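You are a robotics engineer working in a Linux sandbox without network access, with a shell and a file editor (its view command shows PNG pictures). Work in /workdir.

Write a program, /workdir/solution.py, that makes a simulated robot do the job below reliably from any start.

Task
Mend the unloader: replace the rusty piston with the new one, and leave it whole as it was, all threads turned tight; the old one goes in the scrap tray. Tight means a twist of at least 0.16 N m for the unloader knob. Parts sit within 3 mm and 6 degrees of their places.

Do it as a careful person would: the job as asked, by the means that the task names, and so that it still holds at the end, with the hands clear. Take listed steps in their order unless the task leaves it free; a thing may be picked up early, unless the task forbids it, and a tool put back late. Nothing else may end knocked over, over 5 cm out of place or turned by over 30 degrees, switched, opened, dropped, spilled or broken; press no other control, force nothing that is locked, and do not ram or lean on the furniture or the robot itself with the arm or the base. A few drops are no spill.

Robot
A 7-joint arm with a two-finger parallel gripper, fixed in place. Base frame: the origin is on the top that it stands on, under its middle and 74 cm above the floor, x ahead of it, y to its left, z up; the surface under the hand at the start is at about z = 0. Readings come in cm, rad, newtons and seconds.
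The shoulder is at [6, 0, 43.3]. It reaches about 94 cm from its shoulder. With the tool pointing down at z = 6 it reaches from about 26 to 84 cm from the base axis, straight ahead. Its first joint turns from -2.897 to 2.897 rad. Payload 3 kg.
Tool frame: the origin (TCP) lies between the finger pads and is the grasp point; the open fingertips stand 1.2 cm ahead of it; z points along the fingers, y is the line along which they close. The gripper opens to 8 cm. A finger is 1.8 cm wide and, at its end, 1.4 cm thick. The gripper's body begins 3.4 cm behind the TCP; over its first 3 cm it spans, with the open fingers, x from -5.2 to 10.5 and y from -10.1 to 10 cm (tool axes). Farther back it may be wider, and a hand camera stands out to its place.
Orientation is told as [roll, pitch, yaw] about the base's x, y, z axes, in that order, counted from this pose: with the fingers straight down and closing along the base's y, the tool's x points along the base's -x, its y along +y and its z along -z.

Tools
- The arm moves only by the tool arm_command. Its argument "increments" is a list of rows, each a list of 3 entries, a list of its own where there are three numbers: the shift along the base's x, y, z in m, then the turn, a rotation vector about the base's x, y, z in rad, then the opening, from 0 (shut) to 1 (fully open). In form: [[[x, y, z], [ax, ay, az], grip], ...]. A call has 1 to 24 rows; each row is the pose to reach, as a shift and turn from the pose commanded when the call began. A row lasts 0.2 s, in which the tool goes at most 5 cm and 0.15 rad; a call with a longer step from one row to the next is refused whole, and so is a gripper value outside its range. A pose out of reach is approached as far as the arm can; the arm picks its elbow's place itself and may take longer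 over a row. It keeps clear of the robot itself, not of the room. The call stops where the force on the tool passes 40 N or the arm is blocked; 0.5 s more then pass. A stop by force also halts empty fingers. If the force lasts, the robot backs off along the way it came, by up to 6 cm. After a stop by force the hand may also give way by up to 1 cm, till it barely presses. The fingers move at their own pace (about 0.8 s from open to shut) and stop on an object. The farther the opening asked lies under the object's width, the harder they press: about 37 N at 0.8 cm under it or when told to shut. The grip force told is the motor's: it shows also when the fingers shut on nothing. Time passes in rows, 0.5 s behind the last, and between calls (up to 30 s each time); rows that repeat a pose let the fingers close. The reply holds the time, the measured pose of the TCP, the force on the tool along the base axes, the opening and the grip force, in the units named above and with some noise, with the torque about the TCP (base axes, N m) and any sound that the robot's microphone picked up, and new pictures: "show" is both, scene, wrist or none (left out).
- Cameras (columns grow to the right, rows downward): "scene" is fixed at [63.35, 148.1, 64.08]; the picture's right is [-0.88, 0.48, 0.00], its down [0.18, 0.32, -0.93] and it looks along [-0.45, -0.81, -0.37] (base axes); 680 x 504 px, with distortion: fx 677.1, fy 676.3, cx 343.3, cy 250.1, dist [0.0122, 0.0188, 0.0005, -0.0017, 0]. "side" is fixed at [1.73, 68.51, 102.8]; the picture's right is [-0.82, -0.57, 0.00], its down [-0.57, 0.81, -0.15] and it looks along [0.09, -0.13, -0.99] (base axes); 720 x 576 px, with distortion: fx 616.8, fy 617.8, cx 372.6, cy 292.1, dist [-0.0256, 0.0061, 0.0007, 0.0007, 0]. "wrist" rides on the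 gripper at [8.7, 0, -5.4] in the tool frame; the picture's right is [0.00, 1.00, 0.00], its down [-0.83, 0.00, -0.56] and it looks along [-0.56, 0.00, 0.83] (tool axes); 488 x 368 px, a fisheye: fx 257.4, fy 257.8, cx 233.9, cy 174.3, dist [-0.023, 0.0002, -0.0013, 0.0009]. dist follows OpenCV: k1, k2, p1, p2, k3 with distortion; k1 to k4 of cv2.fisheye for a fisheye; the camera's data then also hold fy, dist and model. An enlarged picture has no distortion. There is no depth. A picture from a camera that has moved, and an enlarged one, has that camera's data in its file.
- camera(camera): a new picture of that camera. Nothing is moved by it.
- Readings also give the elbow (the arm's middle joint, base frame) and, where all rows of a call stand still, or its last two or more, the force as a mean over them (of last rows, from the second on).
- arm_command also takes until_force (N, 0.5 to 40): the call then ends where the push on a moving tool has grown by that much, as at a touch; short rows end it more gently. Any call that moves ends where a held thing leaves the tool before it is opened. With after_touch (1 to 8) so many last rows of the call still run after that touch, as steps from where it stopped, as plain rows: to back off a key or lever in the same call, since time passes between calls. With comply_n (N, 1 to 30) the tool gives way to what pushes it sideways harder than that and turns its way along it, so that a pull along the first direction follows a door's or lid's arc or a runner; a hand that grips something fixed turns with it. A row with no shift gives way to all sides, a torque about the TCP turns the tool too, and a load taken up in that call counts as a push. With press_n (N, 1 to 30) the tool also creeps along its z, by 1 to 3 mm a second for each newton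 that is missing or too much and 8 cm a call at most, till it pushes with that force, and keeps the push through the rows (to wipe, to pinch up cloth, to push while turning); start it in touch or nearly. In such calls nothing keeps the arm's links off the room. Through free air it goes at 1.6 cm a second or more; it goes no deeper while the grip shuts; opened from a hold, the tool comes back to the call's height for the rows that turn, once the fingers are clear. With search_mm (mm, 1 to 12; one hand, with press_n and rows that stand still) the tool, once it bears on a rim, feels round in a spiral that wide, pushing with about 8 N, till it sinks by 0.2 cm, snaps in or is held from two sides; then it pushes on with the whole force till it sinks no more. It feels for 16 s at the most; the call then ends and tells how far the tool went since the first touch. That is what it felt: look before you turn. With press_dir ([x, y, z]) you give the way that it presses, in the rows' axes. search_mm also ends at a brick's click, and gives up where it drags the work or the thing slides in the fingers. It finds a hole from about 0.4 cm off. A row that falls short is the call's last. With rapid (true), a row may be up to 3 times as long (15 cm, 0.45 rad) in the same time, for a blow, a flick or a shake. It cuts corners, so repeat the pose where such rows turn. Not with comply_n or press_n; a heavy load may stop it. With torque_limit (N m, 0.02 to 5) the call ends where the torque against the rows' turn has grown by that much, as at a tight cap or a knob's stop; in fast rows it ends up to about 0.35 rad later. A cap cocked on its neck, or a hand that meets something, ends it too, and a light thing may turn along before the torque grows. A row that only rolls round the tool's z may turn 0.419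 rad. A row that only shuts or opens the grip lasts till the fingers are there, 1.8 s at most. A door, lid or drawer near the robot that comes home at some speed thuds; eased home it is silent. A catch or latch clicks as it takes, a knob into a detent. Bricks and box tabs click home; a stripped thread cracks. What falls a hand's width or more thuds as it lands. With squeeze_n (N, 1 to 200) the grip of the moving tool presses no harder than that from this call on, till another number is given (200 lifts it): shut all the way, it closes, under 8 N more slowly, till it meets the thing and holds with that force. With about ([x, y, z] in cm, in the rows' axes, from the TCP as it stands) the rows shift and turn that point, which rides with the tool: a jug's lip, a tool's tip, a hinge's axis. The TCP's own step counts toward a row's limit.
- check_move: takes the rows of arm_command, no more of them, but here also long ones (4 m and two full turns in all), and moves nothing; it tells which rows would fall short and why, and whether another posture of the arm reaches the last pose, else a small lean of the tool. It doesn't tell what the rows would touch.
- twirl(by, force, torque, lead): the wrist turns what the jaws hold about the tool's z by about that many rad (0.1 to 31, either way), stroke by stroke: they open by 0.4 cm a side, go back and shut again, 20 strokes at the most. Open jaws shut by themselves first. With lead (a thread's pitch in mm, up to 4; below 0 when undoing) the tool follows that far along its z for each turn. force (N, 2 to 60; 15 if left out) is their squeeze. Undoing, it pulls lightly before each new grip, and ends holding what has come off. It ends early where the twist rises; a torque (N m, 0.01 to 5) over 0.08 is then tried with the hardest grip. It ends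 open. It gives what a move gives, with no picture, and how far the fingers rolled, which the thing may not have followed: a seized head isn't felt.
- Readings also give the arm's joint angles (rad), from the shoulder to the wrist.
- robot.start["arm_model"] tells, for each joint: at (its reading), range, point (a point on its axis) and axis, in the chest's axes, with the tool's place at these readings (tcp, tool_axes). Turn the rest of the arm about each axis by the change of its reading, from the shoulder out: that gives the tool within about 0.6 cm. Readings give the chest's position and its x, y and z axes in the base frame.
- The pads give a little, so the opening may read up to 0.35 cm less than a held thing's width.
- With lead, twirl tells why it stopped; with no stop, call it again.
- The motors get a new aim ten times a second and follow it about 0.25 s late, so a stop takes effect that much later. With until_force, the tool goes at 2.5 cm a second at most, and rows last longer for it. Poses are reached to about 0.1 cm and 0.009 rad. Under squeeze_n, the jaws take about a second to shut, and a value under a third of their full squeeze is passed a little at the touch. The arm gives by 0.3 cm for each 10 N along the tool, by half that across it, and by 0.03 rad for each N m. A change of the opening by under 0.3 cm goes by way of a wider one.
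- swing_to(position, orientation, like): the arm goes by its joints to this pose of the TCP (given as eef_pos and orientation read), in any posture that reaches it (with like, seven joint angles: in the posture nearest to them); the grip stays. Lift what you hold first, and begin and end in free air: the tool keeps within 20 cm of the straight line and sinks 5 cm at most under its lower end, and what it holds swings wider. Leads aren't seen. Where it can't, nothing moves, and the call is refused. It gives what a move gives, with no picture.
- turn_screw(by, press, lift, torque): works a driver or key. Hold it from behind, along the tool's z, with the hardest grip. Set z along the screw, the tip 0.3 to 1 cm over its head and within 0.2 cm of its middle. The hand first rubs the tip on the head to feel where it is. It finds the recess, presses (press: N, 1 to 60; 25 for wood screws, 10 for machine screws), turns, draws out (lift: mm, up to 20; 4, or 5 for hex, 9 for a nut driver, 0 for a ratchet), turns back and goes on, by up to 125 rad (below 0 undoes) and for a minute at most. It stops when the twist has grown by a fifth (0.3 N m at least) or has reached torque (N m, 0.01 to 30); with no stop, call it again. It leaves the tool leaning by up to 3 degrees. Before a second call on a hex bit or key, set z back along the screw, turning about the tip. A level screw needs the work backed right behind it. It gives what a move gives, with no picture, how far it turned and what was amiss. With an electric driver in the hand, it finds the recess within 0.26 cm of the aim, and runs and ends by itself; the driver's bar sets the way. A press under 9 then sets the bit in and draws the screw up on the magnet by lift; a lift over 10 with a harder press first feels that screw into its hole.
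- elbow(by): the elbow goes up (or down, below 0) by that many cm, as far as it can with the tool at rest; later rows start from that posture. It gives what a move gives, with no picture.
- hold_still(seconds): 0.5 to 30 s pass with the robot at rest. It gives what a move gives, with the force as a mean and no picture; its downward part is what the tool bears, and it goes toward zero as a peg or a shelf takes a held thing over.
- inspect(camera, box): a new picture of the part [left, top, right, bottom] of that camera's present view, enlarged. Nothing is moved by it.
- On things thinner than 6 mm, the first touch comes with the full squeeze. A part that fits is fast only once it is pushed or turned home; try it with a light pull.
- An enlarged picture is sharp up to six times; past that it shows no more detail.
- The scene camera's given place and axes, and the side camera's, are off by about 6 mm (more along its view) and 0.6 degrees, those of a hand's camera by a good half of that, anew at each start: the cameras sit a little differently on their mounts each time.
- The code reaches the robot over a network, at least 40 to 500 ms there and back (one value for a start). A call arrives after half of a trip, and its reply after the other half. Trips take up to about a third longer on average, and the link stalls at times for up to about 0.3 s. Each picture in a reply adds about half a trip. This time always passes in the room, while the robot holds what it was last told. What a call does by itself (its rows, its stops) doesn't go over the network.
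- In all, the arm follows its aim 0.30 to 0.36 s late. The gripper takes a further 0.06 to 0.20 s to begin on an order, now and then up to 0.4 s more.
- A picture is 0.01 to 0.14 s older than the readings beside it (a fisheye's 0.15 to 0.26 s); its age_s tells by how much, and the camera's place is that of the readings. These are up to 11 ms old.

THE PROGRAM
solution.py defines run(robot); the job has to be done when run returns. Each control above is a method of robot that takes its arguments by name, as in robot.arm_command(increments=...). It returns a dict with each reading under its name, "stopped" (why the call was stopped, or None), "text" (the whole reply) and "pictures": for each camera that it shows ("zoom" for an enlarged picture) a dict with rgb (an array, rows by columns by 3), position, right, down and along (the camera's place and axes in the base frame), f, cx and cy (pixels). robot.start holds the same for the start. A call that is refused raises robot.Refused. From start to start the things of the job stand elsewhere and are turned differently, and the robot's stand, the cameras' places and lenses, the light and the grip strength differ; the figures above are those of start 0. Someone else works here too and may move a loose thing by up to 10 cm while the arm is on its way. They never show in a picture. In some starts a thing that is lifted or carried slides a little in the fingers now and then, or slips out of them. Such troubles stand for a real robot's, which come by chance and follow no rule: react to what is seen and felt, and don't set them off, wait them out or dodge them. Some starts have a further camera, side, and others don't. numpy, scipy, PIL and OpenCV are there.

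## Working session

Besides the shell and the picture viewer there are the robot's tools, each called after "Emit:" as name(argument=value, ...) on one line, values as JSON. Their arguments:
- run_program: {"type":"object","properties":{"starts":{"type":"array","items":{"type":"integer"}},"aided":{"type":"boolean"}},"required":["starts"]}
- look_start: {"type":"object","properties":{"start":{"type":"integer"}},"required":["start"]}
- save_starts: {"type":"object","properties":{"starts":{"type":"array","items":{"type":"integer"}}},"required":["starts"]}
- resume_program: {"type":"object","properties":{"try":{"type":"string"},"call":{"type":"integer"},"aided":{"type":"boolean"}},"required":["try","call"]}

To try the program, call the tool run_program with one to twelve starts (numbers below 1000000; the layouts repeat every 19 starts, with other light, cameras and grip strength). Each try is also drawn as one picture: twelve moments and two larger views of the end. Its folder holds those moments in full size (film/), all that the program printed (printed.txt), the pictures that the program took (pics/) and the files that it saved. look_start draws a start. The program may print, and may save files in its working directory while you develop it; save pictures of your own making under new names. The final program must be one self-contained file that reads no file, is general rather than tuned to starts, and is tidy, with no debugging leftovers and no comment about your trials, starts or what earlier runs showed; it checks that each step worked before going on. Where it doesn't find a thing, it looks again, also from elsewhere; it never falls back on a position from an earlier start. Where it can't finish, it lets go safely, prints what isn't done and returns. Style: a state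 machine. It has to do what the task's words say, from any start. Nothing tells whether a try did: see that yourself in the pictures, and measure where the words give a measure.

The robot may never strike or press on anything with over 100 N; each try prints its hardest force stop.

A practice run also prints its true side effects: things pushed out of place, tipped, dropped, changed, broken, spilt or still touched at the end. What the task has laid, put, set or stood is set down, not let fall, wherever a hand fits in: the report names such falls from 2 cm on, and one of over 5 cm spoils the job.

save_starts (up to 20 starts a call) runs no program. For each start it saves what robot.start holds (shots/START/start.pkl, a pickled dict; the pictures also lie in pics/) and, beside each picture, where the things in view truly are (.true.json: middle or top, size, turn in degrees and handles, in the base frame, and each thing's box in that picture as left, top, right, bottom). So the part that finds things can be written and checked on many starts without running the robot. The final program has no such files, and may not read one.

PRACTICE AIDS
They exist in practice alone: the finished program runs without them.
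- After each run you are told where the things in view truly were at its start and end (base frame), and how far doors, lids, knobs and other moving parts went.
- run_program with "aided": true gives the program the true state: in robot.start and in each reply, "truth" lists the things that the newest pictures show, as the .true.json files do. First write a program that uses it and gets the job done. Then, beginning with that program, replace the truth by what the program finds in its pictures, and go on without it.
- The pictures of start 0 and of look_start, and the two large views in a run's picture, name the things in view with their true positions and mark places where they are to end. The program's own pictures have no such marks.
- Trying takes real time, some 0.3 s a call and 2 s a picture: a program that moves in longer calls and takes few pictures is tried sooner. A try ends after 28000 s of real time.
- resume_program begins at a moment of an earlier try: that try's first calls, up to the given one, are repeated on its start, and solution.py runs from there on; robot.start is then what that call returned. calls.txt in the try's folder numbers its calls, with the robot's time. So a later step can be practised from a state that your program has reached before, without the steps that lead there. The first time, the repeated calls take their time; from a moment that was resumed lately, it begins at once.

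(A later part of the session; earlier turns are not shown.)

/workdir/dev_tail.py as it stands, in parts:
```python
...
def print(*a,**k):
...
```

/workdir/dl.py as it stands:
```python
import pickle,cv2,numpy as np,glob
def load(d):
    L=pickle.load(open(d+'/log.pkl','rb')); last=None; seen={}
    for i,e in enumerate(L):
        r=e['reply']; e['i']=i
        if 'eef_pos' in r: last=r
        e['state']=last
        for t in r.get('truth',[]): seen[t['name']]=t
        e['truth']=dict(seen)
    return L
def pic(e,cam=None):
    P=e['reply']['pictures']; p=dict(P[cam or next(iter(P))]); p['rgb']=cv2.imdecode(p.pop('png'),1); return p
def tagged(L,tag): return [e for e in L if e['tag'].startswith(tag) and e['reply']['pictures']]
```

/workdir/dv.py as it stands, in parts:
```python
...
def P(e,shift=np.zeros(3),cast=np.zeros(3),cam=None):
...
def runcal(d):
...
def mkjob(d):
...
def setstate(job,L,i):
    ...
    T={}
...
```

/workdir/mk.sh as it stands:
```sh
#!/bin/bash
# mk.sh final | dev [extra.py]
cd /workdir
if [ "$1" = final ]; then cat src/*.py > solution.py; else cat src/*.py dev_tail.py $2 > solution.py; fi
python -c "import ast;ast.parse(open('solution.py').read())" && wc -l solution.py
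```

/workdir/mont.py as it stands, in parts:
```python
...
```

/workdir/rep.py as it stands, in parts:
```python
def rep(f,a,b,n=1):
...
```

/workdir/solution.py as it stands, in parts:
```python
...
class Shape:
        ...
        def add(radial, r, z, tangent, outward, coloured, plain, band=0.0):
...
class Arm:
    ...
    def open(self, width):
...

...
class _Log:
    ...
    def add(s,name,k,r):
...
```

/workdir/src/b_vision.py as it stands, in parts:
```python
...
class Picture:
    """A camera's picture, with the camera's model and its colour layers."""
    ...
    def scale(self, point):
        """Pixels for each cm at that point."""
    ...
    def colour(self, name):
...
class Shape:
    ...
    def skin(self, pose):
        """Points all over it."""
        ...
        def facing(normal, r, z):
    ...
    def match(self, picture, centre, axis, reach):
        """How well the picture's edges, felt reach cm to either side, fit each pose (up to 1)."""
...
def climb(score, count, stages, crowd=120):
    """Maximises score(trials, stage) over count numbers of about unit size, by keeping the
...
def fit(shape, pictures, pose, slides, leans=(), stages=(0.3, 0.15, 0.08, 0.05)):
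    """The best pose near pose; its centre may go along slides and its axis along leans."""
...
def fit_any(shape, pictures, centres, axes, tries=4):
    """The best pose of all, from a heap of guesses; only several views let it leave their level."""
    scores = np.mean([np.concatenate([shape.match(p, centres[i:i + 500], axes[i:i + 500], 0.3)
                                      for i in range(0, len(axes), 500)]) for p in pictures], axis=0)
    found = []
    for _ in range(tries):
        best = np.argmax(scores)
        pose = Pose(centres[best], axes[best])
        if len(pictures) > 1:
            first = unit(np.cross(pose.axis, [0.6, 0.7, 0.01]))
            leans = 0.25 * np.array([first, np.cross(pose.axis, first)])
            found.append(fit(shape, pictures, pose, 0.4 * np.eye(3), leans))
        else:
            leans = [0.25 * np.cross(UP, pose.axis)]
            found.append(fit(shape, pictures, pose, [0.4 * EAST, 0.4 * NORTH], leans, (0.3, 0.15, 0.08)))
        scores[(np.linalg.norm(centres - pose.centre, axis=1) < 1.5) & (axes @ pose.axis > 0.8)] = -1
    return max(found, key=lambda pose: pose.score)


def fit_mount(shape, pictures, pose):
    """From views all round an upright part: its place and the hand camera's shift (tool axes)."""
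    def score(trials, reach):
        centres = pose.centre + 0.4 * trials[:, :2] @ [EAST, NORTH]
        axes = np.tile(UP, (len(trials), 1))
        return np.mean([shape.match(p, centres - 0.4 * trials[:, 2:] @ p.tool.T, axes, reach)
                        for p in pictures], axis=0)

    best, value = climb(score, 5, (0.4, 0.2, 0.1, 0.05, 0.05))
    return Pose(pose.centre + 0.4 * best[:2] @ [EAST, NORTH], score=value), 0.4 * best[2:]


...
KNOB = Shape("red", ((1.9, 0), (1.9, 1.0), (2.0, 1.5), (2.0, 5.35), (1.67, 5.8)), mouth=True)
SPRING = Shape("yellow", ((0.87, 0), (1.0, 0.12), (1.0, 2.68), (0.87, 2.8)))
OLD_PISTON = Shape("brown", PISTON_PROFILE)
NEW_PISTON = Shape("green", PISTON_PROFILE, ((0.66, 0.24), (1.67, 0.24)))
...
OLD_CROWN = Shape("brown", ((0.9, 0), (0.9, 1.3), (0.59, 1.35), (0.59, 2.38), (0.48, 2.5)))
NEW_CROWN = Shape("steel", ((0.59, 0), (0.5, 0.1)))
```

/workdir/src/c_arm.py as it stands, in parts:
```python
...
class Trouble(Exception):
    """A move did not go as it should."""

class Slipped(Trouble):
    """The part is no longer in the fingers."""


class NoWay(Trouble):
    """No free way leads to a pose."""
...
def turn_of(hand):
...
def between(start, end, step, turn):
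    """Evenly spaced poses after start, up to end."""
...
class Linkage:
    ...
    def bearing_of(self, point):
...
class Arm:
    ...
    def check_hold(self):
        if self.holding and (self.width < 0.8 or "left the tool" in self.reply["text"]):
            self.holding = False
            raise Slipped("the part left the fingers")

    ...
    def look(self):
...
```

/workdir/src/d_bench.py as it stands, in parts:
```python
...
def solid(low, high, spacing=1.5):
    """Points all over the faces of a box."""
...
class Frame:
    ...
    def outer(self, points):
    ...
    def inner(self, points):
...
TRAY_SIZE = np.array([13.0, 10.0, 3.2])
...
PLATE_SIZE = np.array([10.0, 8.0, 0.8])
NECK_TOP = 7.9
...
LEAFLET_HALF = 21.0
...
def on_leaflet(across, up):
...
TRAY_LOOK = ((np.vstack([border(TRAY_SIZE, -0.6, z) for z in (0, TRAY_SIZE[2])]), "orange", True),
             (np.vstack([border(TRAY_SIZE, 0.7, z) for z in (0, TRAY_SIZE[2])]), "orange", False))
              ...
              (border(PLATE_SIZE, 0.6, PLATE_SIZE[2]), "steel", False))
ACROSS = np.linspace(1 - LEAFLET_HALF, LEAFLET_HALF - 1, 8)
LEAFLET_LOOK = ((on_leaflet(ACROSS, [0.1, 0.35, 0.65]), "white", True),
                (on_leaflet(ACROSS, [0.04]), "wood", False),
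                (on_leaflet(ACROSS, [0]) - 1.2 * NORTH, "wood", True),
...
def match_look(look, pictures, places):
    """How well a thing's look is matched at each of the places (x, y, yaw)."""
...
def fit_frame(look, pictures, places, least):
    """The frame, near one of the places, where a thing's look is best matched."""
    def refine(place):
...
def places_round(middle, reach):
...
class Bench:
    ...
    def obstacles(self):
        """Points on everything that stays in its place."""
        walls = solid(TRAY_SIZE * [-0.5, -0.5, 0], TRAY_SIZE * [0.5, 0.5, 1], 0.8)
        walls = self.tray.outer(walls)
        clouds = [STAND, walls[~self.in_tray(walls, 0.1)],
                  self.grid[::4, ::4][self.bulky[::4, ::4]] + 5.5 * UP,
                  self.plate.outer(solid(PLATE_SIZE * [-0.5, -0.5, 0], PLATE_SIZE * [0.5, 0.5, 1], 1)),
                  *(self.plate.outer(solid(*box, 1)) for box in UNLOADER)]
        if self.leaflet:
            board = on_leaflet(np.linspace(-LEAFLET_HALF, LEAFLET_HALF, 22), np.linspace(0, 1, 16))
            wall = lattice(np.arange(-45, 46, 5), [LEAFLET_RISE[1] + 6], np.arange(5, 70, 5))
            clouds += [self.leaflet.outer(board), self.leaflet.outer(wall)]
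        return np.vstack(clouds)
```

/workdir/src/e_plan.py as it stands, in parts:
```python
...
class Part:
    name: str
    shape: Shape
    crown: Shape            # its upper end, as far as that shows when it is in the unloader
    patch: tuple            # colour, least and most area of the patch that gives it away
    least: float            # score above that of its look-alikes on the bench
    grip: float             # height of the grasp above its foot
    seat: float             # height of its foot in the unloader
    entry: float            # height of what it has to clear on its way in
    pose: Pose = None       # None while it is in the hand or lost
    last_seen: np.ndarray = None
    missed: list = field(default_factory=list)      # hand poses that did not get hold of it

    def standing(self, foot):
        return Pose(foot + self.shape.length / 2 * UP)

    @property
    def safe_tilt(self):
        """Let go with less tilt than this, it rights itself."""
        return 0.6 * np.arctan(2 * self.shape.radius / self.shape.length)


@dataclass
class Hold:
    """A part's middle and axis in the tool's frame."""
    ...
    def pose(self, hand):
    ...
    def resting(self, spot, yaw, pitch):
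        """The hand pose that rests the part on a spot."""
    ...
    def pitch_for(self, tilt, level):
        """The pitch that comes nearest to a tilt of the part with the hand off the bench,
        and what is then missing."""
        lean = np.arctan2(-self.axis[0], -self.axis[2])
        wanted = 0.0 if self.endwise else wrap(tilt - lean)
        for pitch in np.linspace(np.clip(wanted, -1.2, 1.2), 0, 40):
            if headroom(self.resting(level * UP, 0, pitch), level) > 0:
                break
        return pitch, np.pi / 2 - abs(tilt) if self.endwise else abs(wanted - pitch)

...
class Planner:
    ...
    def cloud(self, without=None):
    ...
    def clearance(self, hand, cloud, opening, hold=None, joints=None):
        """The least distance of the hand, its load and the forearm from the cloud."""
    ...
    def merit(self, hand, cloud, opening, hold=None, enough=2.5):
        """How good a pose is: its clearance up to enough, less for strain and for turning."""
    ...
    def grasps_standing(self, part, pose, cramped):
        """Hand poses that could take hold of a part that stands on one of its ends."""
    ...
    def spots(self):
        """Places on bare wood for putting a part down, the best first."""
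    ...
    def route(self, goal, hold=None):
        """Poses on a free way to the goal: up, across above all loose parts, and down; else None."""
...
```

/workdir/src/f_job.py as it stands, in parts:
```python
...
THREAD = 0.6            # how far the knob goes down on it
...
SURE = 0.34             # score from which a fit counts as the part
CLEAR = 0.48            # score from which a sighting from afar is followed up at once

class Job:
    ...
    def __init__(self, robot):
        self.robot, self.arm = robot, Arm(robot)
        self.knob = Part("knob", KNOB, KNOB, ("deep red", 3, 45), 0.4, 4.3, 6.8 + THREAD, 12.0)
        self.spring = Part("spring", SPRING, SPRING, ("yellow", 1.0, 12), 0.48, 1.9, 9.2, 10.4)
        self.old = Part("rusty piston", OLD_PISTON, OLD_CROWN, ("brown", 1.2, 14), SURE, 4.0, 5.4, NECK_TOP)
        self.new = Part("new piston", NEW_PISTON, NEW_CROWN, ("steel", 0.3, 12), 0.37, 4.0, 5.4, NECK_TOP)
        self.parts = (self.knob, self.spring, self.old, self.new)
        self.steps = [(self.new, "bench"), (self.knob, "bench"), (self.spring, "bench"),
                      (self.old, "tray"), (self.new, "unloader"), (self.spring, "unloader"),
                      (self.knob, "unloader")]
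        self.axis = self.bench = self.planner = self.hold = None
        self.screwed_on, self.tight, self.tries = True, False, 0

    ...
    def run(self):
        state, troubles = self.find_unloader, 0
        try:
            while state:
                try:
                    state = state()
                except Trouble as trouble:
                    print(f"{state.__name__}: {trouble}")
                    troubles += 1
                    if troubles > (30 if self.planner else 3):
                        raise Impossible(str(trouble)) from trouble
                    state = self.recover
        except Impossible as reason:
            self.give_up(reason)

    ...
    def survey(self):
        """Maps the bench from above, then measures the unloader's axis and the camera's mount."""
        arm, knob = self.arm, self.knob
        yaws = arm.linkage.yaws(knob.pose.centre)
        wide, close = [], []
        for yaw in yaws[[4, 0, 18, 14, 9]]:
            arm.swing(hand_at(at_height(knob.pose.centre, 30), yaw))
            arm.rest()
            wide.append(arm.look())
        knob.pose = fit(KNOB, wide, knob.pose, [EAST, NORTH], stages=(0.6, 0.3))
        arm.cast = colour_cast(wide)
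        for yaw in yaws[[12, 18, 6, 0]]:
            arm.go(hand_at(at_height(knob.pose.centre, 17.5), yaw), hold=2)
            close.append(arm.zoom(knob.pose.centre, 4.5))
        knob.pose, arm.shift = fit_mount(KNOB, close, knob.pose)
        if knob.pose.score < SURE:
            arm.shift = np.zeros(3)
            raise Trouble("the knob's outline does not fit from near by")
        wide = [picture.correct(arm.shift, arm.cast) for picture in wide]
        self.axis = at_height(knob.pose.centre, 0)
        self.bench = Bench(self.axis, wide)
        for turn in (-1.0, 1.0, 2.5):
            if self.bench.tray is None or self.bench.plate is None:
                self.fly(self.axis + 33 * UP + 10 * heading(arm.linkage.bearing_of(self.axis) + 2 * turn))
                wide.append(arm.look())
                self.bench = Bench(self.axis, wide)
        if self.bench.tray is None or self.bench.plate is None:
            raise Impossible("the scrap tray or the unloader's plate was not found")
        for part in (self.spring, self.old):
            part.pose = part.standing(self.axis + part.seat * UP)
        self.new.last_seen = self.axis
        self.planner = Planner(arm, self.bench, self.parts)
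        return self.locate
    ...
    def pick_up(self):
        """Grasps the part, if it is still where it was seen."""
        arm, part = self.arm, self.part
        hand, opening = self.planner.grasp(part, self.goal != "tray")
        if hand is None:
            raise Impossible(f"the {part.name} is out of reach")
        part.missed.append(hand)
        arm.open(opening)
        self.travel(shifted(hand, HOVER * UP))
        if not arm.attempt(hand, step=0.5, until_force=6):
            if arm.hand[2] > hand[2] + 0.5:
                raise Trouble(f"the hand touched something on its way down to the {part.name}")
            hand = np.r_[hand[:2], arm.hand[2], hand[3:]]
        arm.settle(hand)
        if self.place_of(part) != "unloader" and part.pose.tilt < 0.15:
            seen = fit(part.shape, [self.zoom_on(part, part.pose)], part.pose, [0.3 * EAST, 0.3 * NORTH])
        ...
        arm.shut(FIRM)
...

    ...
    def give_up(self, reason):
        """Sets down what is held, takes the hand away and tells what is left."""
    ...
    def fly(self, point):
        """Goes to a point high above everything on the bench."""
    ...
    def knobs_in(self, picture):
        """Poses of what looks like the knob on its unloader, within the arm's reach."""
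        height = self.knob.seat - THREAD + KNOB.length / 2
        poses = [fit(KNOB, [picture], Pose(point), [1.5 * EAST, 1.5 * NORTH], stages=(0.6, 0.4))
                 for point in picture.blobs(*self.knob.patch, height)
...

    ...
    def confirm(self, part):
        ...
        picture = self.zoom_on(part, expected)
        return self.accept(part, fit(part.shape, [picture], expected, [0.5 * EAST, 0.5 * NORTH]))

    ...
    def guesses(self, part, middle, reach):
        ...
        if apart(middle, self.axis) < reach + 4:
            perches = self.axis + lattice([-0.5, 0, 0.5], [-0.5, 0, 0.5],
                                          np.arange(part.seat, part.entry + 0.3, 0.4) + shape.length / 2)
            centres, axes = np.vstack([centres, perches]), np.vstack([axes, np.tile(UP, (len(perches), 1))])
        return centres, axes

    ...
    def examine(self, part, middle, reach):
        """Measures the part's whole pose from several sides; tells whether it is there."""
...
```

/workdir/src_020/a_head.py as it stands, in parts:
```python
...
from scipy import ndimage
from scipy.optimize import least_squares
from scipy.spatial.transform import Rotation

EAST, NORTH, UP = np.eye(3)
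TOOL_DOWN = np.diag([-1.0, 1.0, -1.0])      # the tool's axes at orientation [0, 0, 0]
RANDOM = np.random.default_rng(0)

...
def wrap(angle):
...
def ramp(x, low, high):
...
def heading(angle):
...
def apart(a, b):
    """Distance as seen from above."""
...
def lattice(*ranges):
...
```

```bash
cd /workdir && cat > t49.py <<'E'
from dv import *
job,L=mkjob('runs/022_start208'); setstate(job,L,172); b=job.bench; pl=job.planner
print('tray',b.tray.origin,np.degrees(b.tray.yaw))
for i in range(160,172):
    if L[i]['name']=='camera':
        _,cast,shift,axis=runcal('runs/022_start208')
        p=P(L[i],shift,cast); s=fit_frame(TRAY_LOOK,[p],places_round(b.tray.origin,15),0.4); print(i,s.origin,np.degrees(s.yaw),s.score,match_look(TRAY_LOOK,[p],np.array([[*b.tray.origin[:2],b.tray.yaw]])))
part=job.new; cl=pl.cloud(part)
for h in pl.grasps_standing(part,part.pose,False):
    print(h[5].round(2),[round(pl.clearance(h,cl,o),2) for o in (4.0,3.0)],round(pl.merit(h,cl,4.0),2))
E
python t49.py
cat > t50.py <<'E'
from dv import *
for d in sorted(glob.glob('runs/022*')):
    job,L=mkjob(d); t=[e['truth']['scrap tray'] for e in L[:30] if 'scrap tray' in e['truth']][-1]
    b=job.bench; print(d,b.tray.origin[:2]-t['centre'][:2],b.tray.inner(np.array(t['centre']))[:2],round((np.degrees(b.tray.yaw)-t['yaw']+90)%180-90,1),t.get('size'),round(b.tray.score,2))
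E
python t50.py
```

```text
tray [38.55 30.12  0.  ] 39.49310692145601
164 [38.72 29.78  0.  ] 43.81563062179325 0.5915579873671506 [0.43]
-0.69 [np.float64(-0.5), np.float64(-0.5)] -3.19
-0.45 [np.float64(-0.5), np.float64(-0.5)] -3.16
-0.21 [np.float64(-0.5), np.float64(-0.5)] -3.14
0.02 [np.float64(-0.5), np.float64(-0.5)] -3.12
0.26 [np.float64(-0.5), np.float64(-0.5)] -3.09
0.5 [np.float64(0.1), np.float64(0.1)] -0.67
0.74 [np.float64(0.47), np.float64(0.49)] 0.33
0.98 [np.float64(0.32), np.float64(0.32)] 0.2
1.22 [np.float64(0.56), np.float64(0.56)] 0.46
1.46 [np.float64(0.33), np.float64(0.46)] 0.26
1.7 [np.float64(0.02), np.float64(0.03)] -0.86
1.94 [np.float64(-0.13), np.float64(0.37)] -1.43
2.17 [np.float64(-0.11), np.float64(0.39)] -1.36
2.41 [np.float64(-0.25), np.float64(-0.25)] -1.93
2.65 [np.float64(-0.5), np.float64(-0.5)] -2.95
2.89 [np.float64(-0.5), np.float64(-0.5)] -2.97
3.13 [np.float64(-0.5), np.float64(-0.5)] -3.0
3.37 [np.float64(-0.5), np.float64(-0.5)] -3.02
3.61 [np.float64(0.1), np.float64(0.1)] -0.64
2.18 [np.float64(-0.11), np.float64(0.39)] -1.35
runs/022_start201 [-0.19 -0.38] [-0.18 -0.39] 0.3 [13.0, 10.0, 3.2] 0.75
runs/022_start202 [-0.14  0.45] [-0.16  0.44] -0.6 [13.0, 10.0, 3.2] 0.74
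runs/022_start203 [ 0.28 -0.01] [-0.02  0.28] -3.6 [13.0, 10.0, 3.2] 0.74
runs/022_start204 [0.15 0.17] [-0.03  0.23] -1.3 [13.0, 10.0, 3.2] 0.66
runs/022_start205 [-0.35 -0.1 ] [-0.16 -0.33] -0.3 [13.0, 10.0, 3.2] 0.77
runs/022_start206 [ 0.09 -0.04] [0.09 0.04] 0.2 [13.0, 10.0, 3.2] 0.76
runs/022_start207 [-0.08 -0.15] [0.13 0.11] -0.7 [13.0, 10.0, 3.2] 0.75
runs/022_start208 [0.06 0.11] [-0.11 -0.05] -2.4 [13.0, 10.0, 3.2] 0.72
runs/022_start209 [-0.12  0.12] [ 0.02 -0.17] -2.5 [13.0, 10.0, 3.2] 0.75
runs/022_start210 [0.08 0.22] [0.06 0.22] -3.1 [13.0, 10.0, 3.2] 0.75
runs/022_start211 [0.09 0.02] [-0.02  0.09] -0.2 [13.0, 10.0, 3.2] 0.74
runs/022_start212 [0.16 0.09] [-0.09  0.15] 2.8 [13.0, 10.0, 3.2] 0.71
```

```bash
cd /workdir && cp -r src src_022 && ./mk.sh final && awk 'length>100{print FILENAME": "FNR": "length": "$0}' src/*.py; python - <<'E'
import ast,re,collections
s=open('/workdir/solution.py').read(); t=ast.parse(s)
defs=set()
for n in ast.walk(t):
    if isinstance(n,(ast.FunctionDef,ast.ClassDef)): defs.add(n.name)
    if isinstance(n,ast.Name) and isinstance(n.ctx,ast.Store): defs.add(n.id)
    if isinstance(n,ast.Attribute) and isinstance(n.ctx,ast.Store): defs.add(n.attr)
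    if isinstance(n,ast.alias): defs.add(n.name)
    if isinstance(n,ast.arg): defs.add(n.arg)
print([d for d in defs if len(re.findall(r'\b'+d+r'\b',s))<2])
for f in ast.walk(t):
    if isinstance(f,ast.FunctionDef):
        st={n.id for n in ast.walk(f) if isinstance(n,ast.Name) and isinstance(n.ctx,ast.Store)}|{a.arg for a in f.args.args}
        ld={n.id for n in ast.walk(f) if isinstance(n,ast.Name) and isinstance(n.ctx,ast.Load)}
        u=st-ld-{'_','self','cls'}
        if u: print(f.name,u)
E
python -m pyflakes --version; python -m pycodestyle --version
```

```text
1672 solution.py
src/b_vision.py: 89: 101:         return [point for point, area in found if smallest < area / self.scale(point) ** 2 < largest]
src/b_vision.py: 101: 103:     wood = np.vstack([p.log[(p.colour("wood") > 0.2) & (p.log.max(axis=-1) < 5.55)] for p in pictures])
src/b_vision.py: 190: 101:             seen = ramp(facing((1, 0), self.radius, z), 0, 0.3 * distance) * self.radius * np.pi / 10
src/b_vision.py: 203: 104:             picture.layers[key] = cv2.GaussianBlur(np.dstack([colour, picture.log]), (0, 0), key[1] / 2)
src/b_vision.py: 253: 101:                                       for i in range(0, len(axes), 500)]) for p in pictures], axis=0)
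src/b_vision.py: 264: 105:             found.append(fit(shape, pictures, pose, [0.4 * EAST, 0.4 * NORTH], leans, (0.3, 0.15, 0.08)))
src/b_vision.py: 265: 101:         scores[(np.linalg.norm(centres - pose.centre, axis=1) < 1.5) & (axes @ pose.axis > 0.8)] = -1
src/c_arm.py: 2: 101: # A hand pose is [x, y, z, roll, pitch, yaw]; its yaw is never wrapped, so it tells the wrist's turn.
src/c_arm.py: 169: 101:         rows = [[((hand - self.aim)[:3] / 100).tolist(), (turn_of(hand) * back).as_rotvec().tolist(),
src/c_arm.py: 183: 103:         hands = [hand for a, b in zip((self.aim, *route), route) for hand in between(a, b, step, turn)]
src/d_bench.py: 66: 101:                 (on_leaflet([-LEAFLET_HALF - 1.5, LEAFLET_HALF + 1.5], [0, 0.1, 0.2]), "wood", True))
src/d_bench.py: 87: 108:         best, value = climb(lambda trials, _: match_look(look, pictures, place + trials * scale), 3, (0, 0))
src/d_bench.py: 90: 103:     found = max(refine(place) for place in places[np.argsort(-match_look(look, pictures, places))[:3]])
src/d_bench.py: 125: 101:         """Moves the tray on the map if the picture shows it elsewhere; tells whether it shows it."""
src/d_bench.py: 177: 103:                   self.plate.outer(solid(PLATE_SIZE * [-0.5, -0.5, 0], PLATE_SIZE * [0.5, 0.5, 1], 1)),
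src/e_plan.py: 61: 101:         """The hold once the closing fingers have centred the part and turned it along their pads."""
src/e_plan.py: 112: 104:         loose = [part.shape.skin(part.pose) for part in self.parts if part.pose and part is not without]
src/e_plan.py: 151: 103:         pitches = np.linspace(-0.5, 0.75, 6) if cramped else (0,) if pose.axis[2] > 0 else (-0.5, 0.75)
src/e_plan.py: 160: 102:         """Hand poses that could take hold of a lying or leaning part, by its sides or by its ends."""
src/e_plan.py: 236: 109:         pitch = min((hold.pitch_for(tilt, level) for tilt in tilts), key=lambda p: p[1] + 0.1 * abs(p[0]))[0]
src/e_plan.py: 264: 101:         """Poses on a free way to the goal: up, across above all loose parts, and down; else None."""
src/f_job.py: 20: 108:         self.old = Part("rusty piston", OLD_PISTON, OLD_CROWN, ("brown", 1.2, 14), SURE, 4.0, 5.4, NECK_TOP)
src/f_job.py: 21: 106:         self.new = Part("new piston", NEW_PISTON, NEW_CROWN, ("steel", 0.3, 12), 0.37, 4.0, 5.4, NECK_TOP)
src/f_job.py: 65: 108:                 seen = [pose for pose in self.knobs_in(arm.look()) if apart(pose.centre, guess.centre) < 12]
src/f_job.py: 71: 104:                 pictures = [arm.look(), Picture(self.robot.camera(camera="scene")["pictures"]["scene"])]
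src/f_job.py: 97: 106:                 self.fly(self.axis + 33 * UP + 10 * heading(arm.linkage.bearing_of(self.axis) + 2 * turn))
src/f_job.py: 164: 105:             seen = fit(part.shape, [self.zoom_on(part, part.pose)], part.pose, [0.3 * EAST, 0.3 * NORTH])
src/f_job.py: 188: 105:         straight = abs(np.arctan2(self.hold.axis[0], -self.hold.axis[2])) < 0.3 and not self.hold.endwise
src/f_job.py: 195: 101:         spots = [spot for spot in planner.spots() if upright or apart(spot, hold.part.last_seen) > 3]
src/f_job.py: 357: 102:         """Stops at one viewpoint of a point after another, leaving out those that it can't get to."""
src/f_job.py: 398: 106:         pitch = min((hold.pitch_for(tilt, level)[0] for tilt in tilts), key=lambda p: abs(p - arm.aim[4]))
src/f_job.py: 433: 102:         pose.centre = centres[np.argmax(shape.match(picture, centres, pose.axis + 0 * centres, 0.12))]
src/f_job.py: 438: 103:         slide, turn = np.linalg.norm([now.centre - hold.centre, np.cross(now.axis, hold.axis)], axis=1)
src/f_job.py: 446: 105:         """Whether the camera shows nothing but wood round a spot, as far as the load doesn't hide it."""
src/f_job.py: 475: 101:         """Looks from near by whether the part stands where it is expected, and measures it there."""
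src/f_job.py: 515: 105:                                           np.arange(part.seat, part.entry + 0.3, 0.4) + shape.length / 2)
src/f_job.py: 516: 108:             centres, axes = np.vstack([centres, perches]), np.vstack([axes, np.tile(UP, (len(perches), 1))])
src/f_job.py: 587: 110:             if middle is near and apart(near, self.axis) < 15 and self.examine(part, self.axis + 4 * UP, 6.5):
['least_squares', 'numpy', '__post_init__']
python3.13: No module named pyflakes
python3.13: No module named pycodestyle
```

```bash
cd /workdir && cat rep.py && cat > e9.py <<'E'
from rep import rep
A,B,C,D,E,F='a_head.py b_vision.py c_arm.py d_bench.py e_plan.py f_job.py'.split()
rep(A,"from scipy.optimize import least_squares\n","")
rep(B,"        return [point for point, area in found if smallest < area / self.scale(point) ** 2 < largest]",
"        return [spot for spot, area in found if smallest < area / self.scale(spot) ** 2 < largest]")
rep(B,"""    wood = np.vstack([p.log[(p.colour("wood") > 0.2) & (p.log.max(axis=-1) < 5.55)] for p in pictures])""",
"""    wood = np.vstack([p.log[(p.colour("wood") > 0.2) & (p.log.max(axis=-1) < 5.55)]
                      for p in pictures])""")
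rep(B,"""            seen = ramp(facing((1, 0), self.radius, z), 0, 0.3 * distance) * self.radius * np.pi / 10
""","""            arc = self.radius * np.pi / 10
            seen = ramp(facing((1, 0), self.radius, z), 0, 0.3 * distance) * arc
""")
rep(B,"""            picture.layers[key] = cv2.GaussianBlur(np.dstack([colour, picture.log]), (0, 0), key[1] / 2)""",
"""            stack = np.dstack([colour, picture.log])
            picture.layers[key] = cv2.GaussianBlur(stack, (0, 0), key[1] / 2)""")
rep(B,"""    scores = np.mean([np.concatenate([shape.match(p, centres[i:i + 500], axes[i:i + 500], 0.3)
                                      for i in range(0, len(axes), 500)]) for p in pictures], axis=0)
""","""    batches = [slice(i, i + 500) for i in range(0, len(axes), 500)]
    scores = np.mean([np.concatenate([shape.match(p, centres[b], axes[b], 0.3) for b in batches])
                      for p in pictures], axis=0)
""")
rep(B,"""            leans = [0.25 * np.cross(UP, pose.axis)]
            found.append(fit(shape, pictures, pose, [0.4 * EAST, 0.4 * NORTH], leans, (0.3, 0.15, 0.08)))
        scores[(np.linalg.norm(centres - pose.centre, axis=1) < 1.5) & (axes @ pose.axis > 0.8)] = -1
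""","""            leans = [0.25 * np.cross(UP, pose.axis)]
            found.append(fit(shape, pictures, pose, 0.4 * LEVEL, leans, (0.3, 0.15, 0.08)))
        near = np.linalg.norm(centres - pose.centre, axis=1) < 1.5
        scores[near & (axes @ pose.axis > 0.8)] = -1
""")
rep(A,"EAST, NORTH, UP = np.eye(3)\n","EAST, NORTH, UP = np.eye(3)\nLEVEL = np.array([EAST, NORTH])             # the ways in which a thing slides on the bench\n")
rep(B,"trials[:, :2] @ [EAST, NORTH]","trials[:, :2] @ LEVEL")
rep(B,"best[:2] @ [EAST, NORTH]","best[:2] @ LEVEL")
rep(F,"fit(KNOB, wide, knob.pose, [EAST, NORTH],","fit(KNOB, wide, knob.pose, LEVEL,")
rep(F,"part.pose, [0.3 * EAST, 0.3 * NORTH])","part.pose, 0.3 * LEVEL)")
rep(F,"[1.5 * EAST, 1.5 * NORTH]","1.5 * LEVEL")
rep(F,"[0.5 * EAST, 0.5 * NORTH]","0.5 * LEVEL")
rep(C,"its yaw is never wrapped, so it tells the wrist's turn.","its yaw is not wrapped, so it tells the wrist's turn.")
rep(C,'''class Slipped(Trouble):
    """The part is no longer in the fingers."""


''','')
rep(C,"raise Slipped(","raise Trouble(")
rep(C,"""        rows = [[((hand - self.aim)[:3] / 100).tolist(), (turn_of(hand) * back).as_rotvec().tolist(),
                 opening] for hand in hands]""","""        rows = [[((hand - self.aim)[:3] / 100).tolist(),
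                 (turn_of(hand) * back).as_rotvec().tolist(), opening] for hand in hands]""")
rep(C,"""        hands = [hand for a, b in zip((self.aim, *route), route) for hand in between(a, b, step, turn)]
        hands += [route[-1]] * hold
""","""        legs = zip((self.aim, *route), route)
        hands = [hand for a, b in legs for hand in between(a, b, step, turn)] + [route[-1]] * hold
""")
rep(D,"""ACROSS = np.linspace(1 - LEAFLET_HALF, LEAFLET_HALF - 1, 8)
""","""ACROSS = np.linspace(1 - LEAFLET_HALF, LEAFLET_HALF - 1, 8)
BESIDE = [-LEAFLET_HALF - 1.5, LEAFLET_HALF + 1.5]
""")
rep(D,"on_leaflet([-LEAFLET_HALF - 1.5, LEAFLET_HALF + 1.5], [0, 0.1, 0.2])","on_leaflet(BESIDE, [0, 0.1, 0.2])")
rep(D,"""        best, value = climb(lambda trials, _: match_look(look, pictures, place + trials * scale), 3, (0, 0))
""","""        best, value = climb(lambda trials, _: match_look(look, pictures, place + trials * scale),
                            count=3, stages=range(2))
""")
rep(D,"""    found = max(refine(place) for place in places[np.argsort(-match_look(look, pictures, places))[:3]])
""","""    found = max(map(refine, places[np.argsort(-match_look(look, pictures, places))[:3]]))
""")
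rep(D,"Moves the tray on the map if the picture shows it elsewhere; tells whether it shows it.","Moves the tray on the map if the picture has it elsewhere; tells whether it shows it.")
rep(D,"""        walls = solid(TRAY_SIZE * [-0.5, -0.5, 0], TRAY_SIZE * [0.5, 0.5, 1], 0.8)
        walls = self.tray.outer(walls)
""","""        low, high = np.array([[-0.5, -0.5, 0], [0.5, 0.5, 1]])
        walls = self.tray.outer(solid(TRAY_SIZE * low, TRAY_SIZE * high, 0.8))
""")
rep(D,"solid(PLATE_SIZE * [-0.5, -0.5, 0], PLATE_SIZE * [0.5, 0.5, 1], 1)","solid(PLATE_SIZE * low, PLATE_SIZE * high, 1)")
rep(E,"The hold once the closing fingers have centred the part and turned it along their pads.","The hold once the fingers have centred the part and turned it along their pads.")
rep(E,"""        loose = [part.shape.skin(part.pose) for part in self.parts if part.pose and part is not without]
        return np.vstack([self.bench.obstacles(), *loose])""","""        loose = [part for part in self.parts if part.pose and part is not without]
        return np.vstack([self.bench.obstacles(), *(part.shape.skin(part.pose) for part in loose)])""")
rep(E,"""        pitches = np.linspace(-0.5, 0.75, 6) if cramped else (0,) if pose.axis[2] > 0 else (-0.5, 0.75)
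""","""        pitches = (0,) if pose.axis[2] > 0 else (-0.5, 0.75)
        if cramped:
            pitches = np.linspace(-0.5, 0.75, 6)
""")
rep(E,"Hand poses that could take hold of a lying or leaning part, by its sides or by its ends.","Hand poses that could take hold of a lying or leaning part, by its sides or ends.")
rep(E,"""        pitch = min((hold.pitch_for(tilt, level) for tilt in tilts), key=lambda p: p[1] + 0.1 * abs(p[0]))[0]
""","""        pitch, _ = min((hold.pitch_for(tilt, level) for tilt in tilts),
                       key=lambda found: found[1] + 0.1 * abs(found[0]))
""")
rep(E,"Poses on a free way to the goal: up, across above all loose parts, and down; else None.","Poses on a free way to the goal: up, across over all loose parts, down; else None.")
rep(F,"""        self.knob = Part("knob", KNOB, KNOB, ("deep red", 3, 45), 0.4, 4.3, 6.8 + THREAD, 12.0)
        self.spring = Part("spring", SPRING, SPRING, ("yellow", 1.0, 12), 0.48, 1.9, 9.2, 10.4)
        self.old = Part("rusty piston", OLD_PISTON, OLD_CROWN, ("brown", 1.2, 14), SURE, 4.0, 5.4, NECK_TOP)
        self.new = Part("new piston", NEW_PISTON, NEW_CROWN, ("steel", 0.3, 12), 0.37, 4.0, 5.4, NECK_TOP)
""","""        self.knob = Part("knob", KNOB, KNOB, ("deep red", 3, 45),
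                         least=0.4, grip=4.3, seat=6.8 + THREAD, entry=12.0)
        self.spring = Part("spring", SPRING, SPRING, ("yellow", 1.0, 12),
                           least=0.48, grip=1.9, seat=9.2, entry=10.4)
        self.old = Part("rusty piston", OLD_PISTON, OLD_CROWN, ("brown", 1.2, 14),
                        least=SURE, grip=4.0, seat=5.4, entry=NECK_TOP)
        self.new = Part("new piston", NEW_PISTON, NEW_CROWN, ("steel", 0.3, 12),
                        least=0.37, grip=4.0, seat=5.4, entry=NECK_TOP)
""")
rep(F,"""                seen = [pose for pose in self.knobs_in(arm.look()) if apart(pose.centre, guess.centre) < 12]
""","""                seen = [pose for pose in self.knobs_in(arm.look())
                        if apart(pose.centre, guess.centre) < 12]
""")
rep(F,"""                pictures = [arm.look(), Picture(self.robot.camera(camera="scene")["pictures"]["scene"])]
""","""                scene = self.robot.camera(camera="scene")["pictures"]["scene"]
                pictures = [arm.look(), Picture(scene)]
""")
rep(F,"""        for turn in (-1.0, 1.0, 2.5):
            if self.bench.tray is None or self.bench.plate is None:
                self.fly(self.axis + 33 * UP + 10 * heading(arm.linkage.bearing_of(self.axis) + 2 * turn))
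""","""        for aside in arm.linkage.bearing_of(self.axis) + np.array([-2.0, 2.0, 5.0]):
            if self.bench.tray is None or self.bench.plate is None:
                self.fly(self.axis + 33 * UP + 10 * heading(aside))
""")
rep(F,"""        straight = abs(np.arctan2(self.hold.axis[0], -self.hold.axis[2])) < 0.3 and not self.hold.endwise
""","""        straight = abs(self.hold.lean) < 0.3 and not self.hold.endwise
""")
rep(E,"""    @property
    def width(self):
        return self.part""","""    @property
    def lean(self):
        \"\"\"How far the part's axis is pitched from the line of the fingers.\"\"\"
        return np.arctan2(-self.axis[0], -self.axis[2])

    @property
    def width(self):
        return self.part""")
rep(E,"""        lean = np.arctan2(-self.axis[0], -self.axis[2])
        wanted = 0.0 if self.endwise else wrap(tilt - lean)""","""        wanted = 0.0 if self.endwise else wrap(tilt - self.lean)""")
rep(F,"""        spots = [spot for spot in planner.spots() if upright or apart(spot, hold.part.last_seen) > 3]
""","""        spots = [spot for spot in planner.spots()
                 if upright or apart(spot, hold.part.last_seen) > 3]
""")
rep(F,"Stops at one viewpoint of a point after another, leaving out those that it can't get to.","Stops at one viewpoint of a point after another, leaving out those it can't get to.")
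rep(F,"""        pitch = min((hold.pitch_for(tilt, level)[0] for tilt in tilts), key=lambda p: abs(p - arm.aim[4]))
        hand = hold.resting(spot, yaw, pitch)
""","""        pitches = [hold.pitch_for(tilt, level)[0] for tilt in tilts]
        hand = hold.resting(spot, yaw, min(pitches, key=lambda pitch: abs(pitch - arm.aim[4])))
""")
rep(F,"""        pose.centre = centres[np.argmax(shape.match(picture, centres, pose.axis + 0 * centres, 0.12))]
""","""        axes = np.tile(pose.axis, (len(centres), 1))
        pose.centre = centres[np.argmax(shape.match(picture, centres, axes, 0.12))]
""")
rep(F,"""        slide, turn = np.linalg.norm([now.centre - hold.centre, np.cross(now.axis, hold.axis)], axis=1)
        if seen.score < 0.4 or""","""        slide = np.linalg.norm(now.centre - hold.centre)
        turn = np.linalg.norm(np.cross(now.axis, hold.axis))
        if seen.score < HELD or""")
rep(F,"""CLEAR = 0.48 ""","""HELD = 0.4              # the same for a part in the fingers
CLEAR = 0.48 """)
rep(F,"Whether the camera shows nothing but wood round a spot, as far as the load doesn't hide it.","Whether the camera shows only wood round a spot, as far as the load doesn't hide it.")
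rep(F,"Looks from near by whether the part stands where it is expected, and measures it there.","Looks from near by whether the part stands where it is expected, and measures it.")
rep(F,"""            perches = self.axis + lattice([-0.5, 0, 0.5], [-0.5, 0, 0.5],
                                          np.arange(part.seat, part.entry + 0.3, 0.4) + shape.length / 2)
            centres, axes = np.vstack([centres, perches]), np.vstack([axes, np.tile(UP, (len(perches), 1))])
""","""            heights = np.arange(part.seat, part.entry + 0.3, 0.4) + shape.length / 2
            perches = self.axis + lattice([-0.5, 0, 0.5], [-0.5, 0, 0.5], heights)
            centres = np.vstack([centres, perches])
            axes = np.vstack([axes, np.tile(UP, (len(perches), 1))])
""")
rep(F,"""            if middle is near and apart(near, self.axis) < 15 and self.examine(part, self.axis + 4 * UP, 6.5):
""","""            by_unloader = middle is near and apart(near, self.axis) < 15
            if by_unloader and self.examine(part, self.axis + 4 * UP, 6.5):
""")
rep(F,"hand = np.r_[hand[:2], arm.hand[2], hand[3:]]","hand = np.r_[hand[:2], arm.hand[2] + 0.1, hand[3:]]")
rep(E,"    least: float            # score above that of its look-alikes on the bench","    least: float            # score that tells it from look-alikes on the open bench")
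E
python e9.py; ./mk.sh final; awk 'length>100{print FILENAME": "FNR": "length": "$0}' src/*.py; grep -n -B3 -A2 '^# -----' solution.py
```

```text
def rep(f,a,b,n=1):
    f='/workdir/src/'+f if '/' not in f and not f.startswith('dev') else f
    s=open(f).read(); assert s.count(a)>=1,('missing',a); assert n==0 or s.count(a)==n,('count',s.count(a),a)
    open(f,'w').write(s.replace(a,b))
1694 solution.py
51-    return np.stack(np.meshgrid(*ranges, indexing="ij"), axis=-1).reshape(-1, len(ranges))
52-
53-
54:# ---------------------------------------------------------------- pictures
55-
56-# How well a pixel fits a colour, from r = log(R/G), b = log(B/G) and light = log(G).
--
156-    return np.median(wood[:, 1]) + np.median(wood - wood[:, 1:2], axis=0) - WOOD
157-
158-
159:# ---------------------------------------------------------------- fitting round parts
160-
161-@dataclass
--
346-NEW_CROWN = Shape("steel", ((0.59, 0), (0.5, 0.1)))
347-
348-
349:# ---------------------------------------------------------------- the arm
350-# A hand pose is [x, y, z, roll, pitch, yaw]; its yaw is not wrapped, so it tells the wrist's turn.
351-
--
596-        return Picture(data, axes_of(self.hand)).correct(self.shift, self.cast)
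597-
598-
599:# ---------------------------------------------------------------- the bench
600-
601-def solid(low, high, spacing=1.5):
--
783-        return np.vstack(clouds)
784-
785-
786:# ---------------------------------------------------------------- parts, grasps and routes
787-
788-@dataclass(eq=False)
--
1087-        return best[1] if best[0] >= min(needed, 0.3) else None
1088-
1089-
1090:# ---------------------------------------------------------------- the job
1091-
1092-PITCH = 0.15            # of the knob's thread
```

```bash
cd /workdir && python - <<'E'
from rep import rep
rep('f_job.py',"""        except Impossible as reason:
            self.give_up(reason)""","""        except Exception as reason:     # whatever ends the job, the hand has to let go safely
            self.give_up(reason)""")
E
./mk.sh final; python t47.py 022_start201 1 | head -5
```

```text
1694 solution.py
tray in plate [-16.73  -2.22   0.  ]
leaflet [  0.03 -24.93   0.  ] 3.075975910597424
[0.33 9.9 ] [0.62 0.78] plain 0.71 gap 1.37 -> 1.37 yaw 0.90 pitch 0.00 open 4.0 skew -0.00 dz 0.42  0.1s
[ 9.84 -4.22] [-0.89  0.46] plain 0.53 gap 1.23 -> 1.23 yaw 2.66 pitch -0.24 open 4.0 skew 0.00 dz 0.60  0.1s
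[-1.08 -8.06] [-0.82  0.57] plain -0.09 gap 0.55 -> 1.00 yaw 2.33 pitch -0.24 open 3.0 skew 0.20 dz 0.60  2.5s
Traceback (most recent call last):
  File "/workdir/t47.py", line 18, in <module>
    print(b.plate.inner(c)[:2],(ax@b.plate.axes.T)[:2],'plain %.2f gap %.2f -> %.2f'%(m0,g(h0,o0),g(h,o)),'yaw %.2f pitch %.2f open %.1f skew %.2f dz %.2f  %.1fs'%(wrap(h[5]-b.plate.yaw),h[4],o,Hold.of(part,pose,h).axis[1],h[2]-pose.centre[2],time.time()-t1),flush=True)
    ~~~~~^^^^^^^^^^^^^^^^^^^^^^^^^^^^^^^^^^^^^^^^^^^^^^^^^^^^^^^^^^^^^^^^^^^^^^^^^^^^^^^^^^^^^^^^^^^^^^^^^^^^^^^^^^^^^^^^^^^^^^^^^^^^^^^^^^^^^^^^^^^^^^^^^^^^^^^^^^^^^^^^^^^^^^^^^^^^^^^^^^^^^^^^^^^^^^^^^^^^^^^^^^^^^^^^^^^^^^^^^^^^^^^^^^^^^^^^^^^^^^^^^^^^^^^^^^^^^^^^^^^^^
BrokenPipeError: [Errno 32] Broken pipe
Exception ignored on flushing sys.stdout:
BrokenPipeError: [Errno 32] Broken pipe
```

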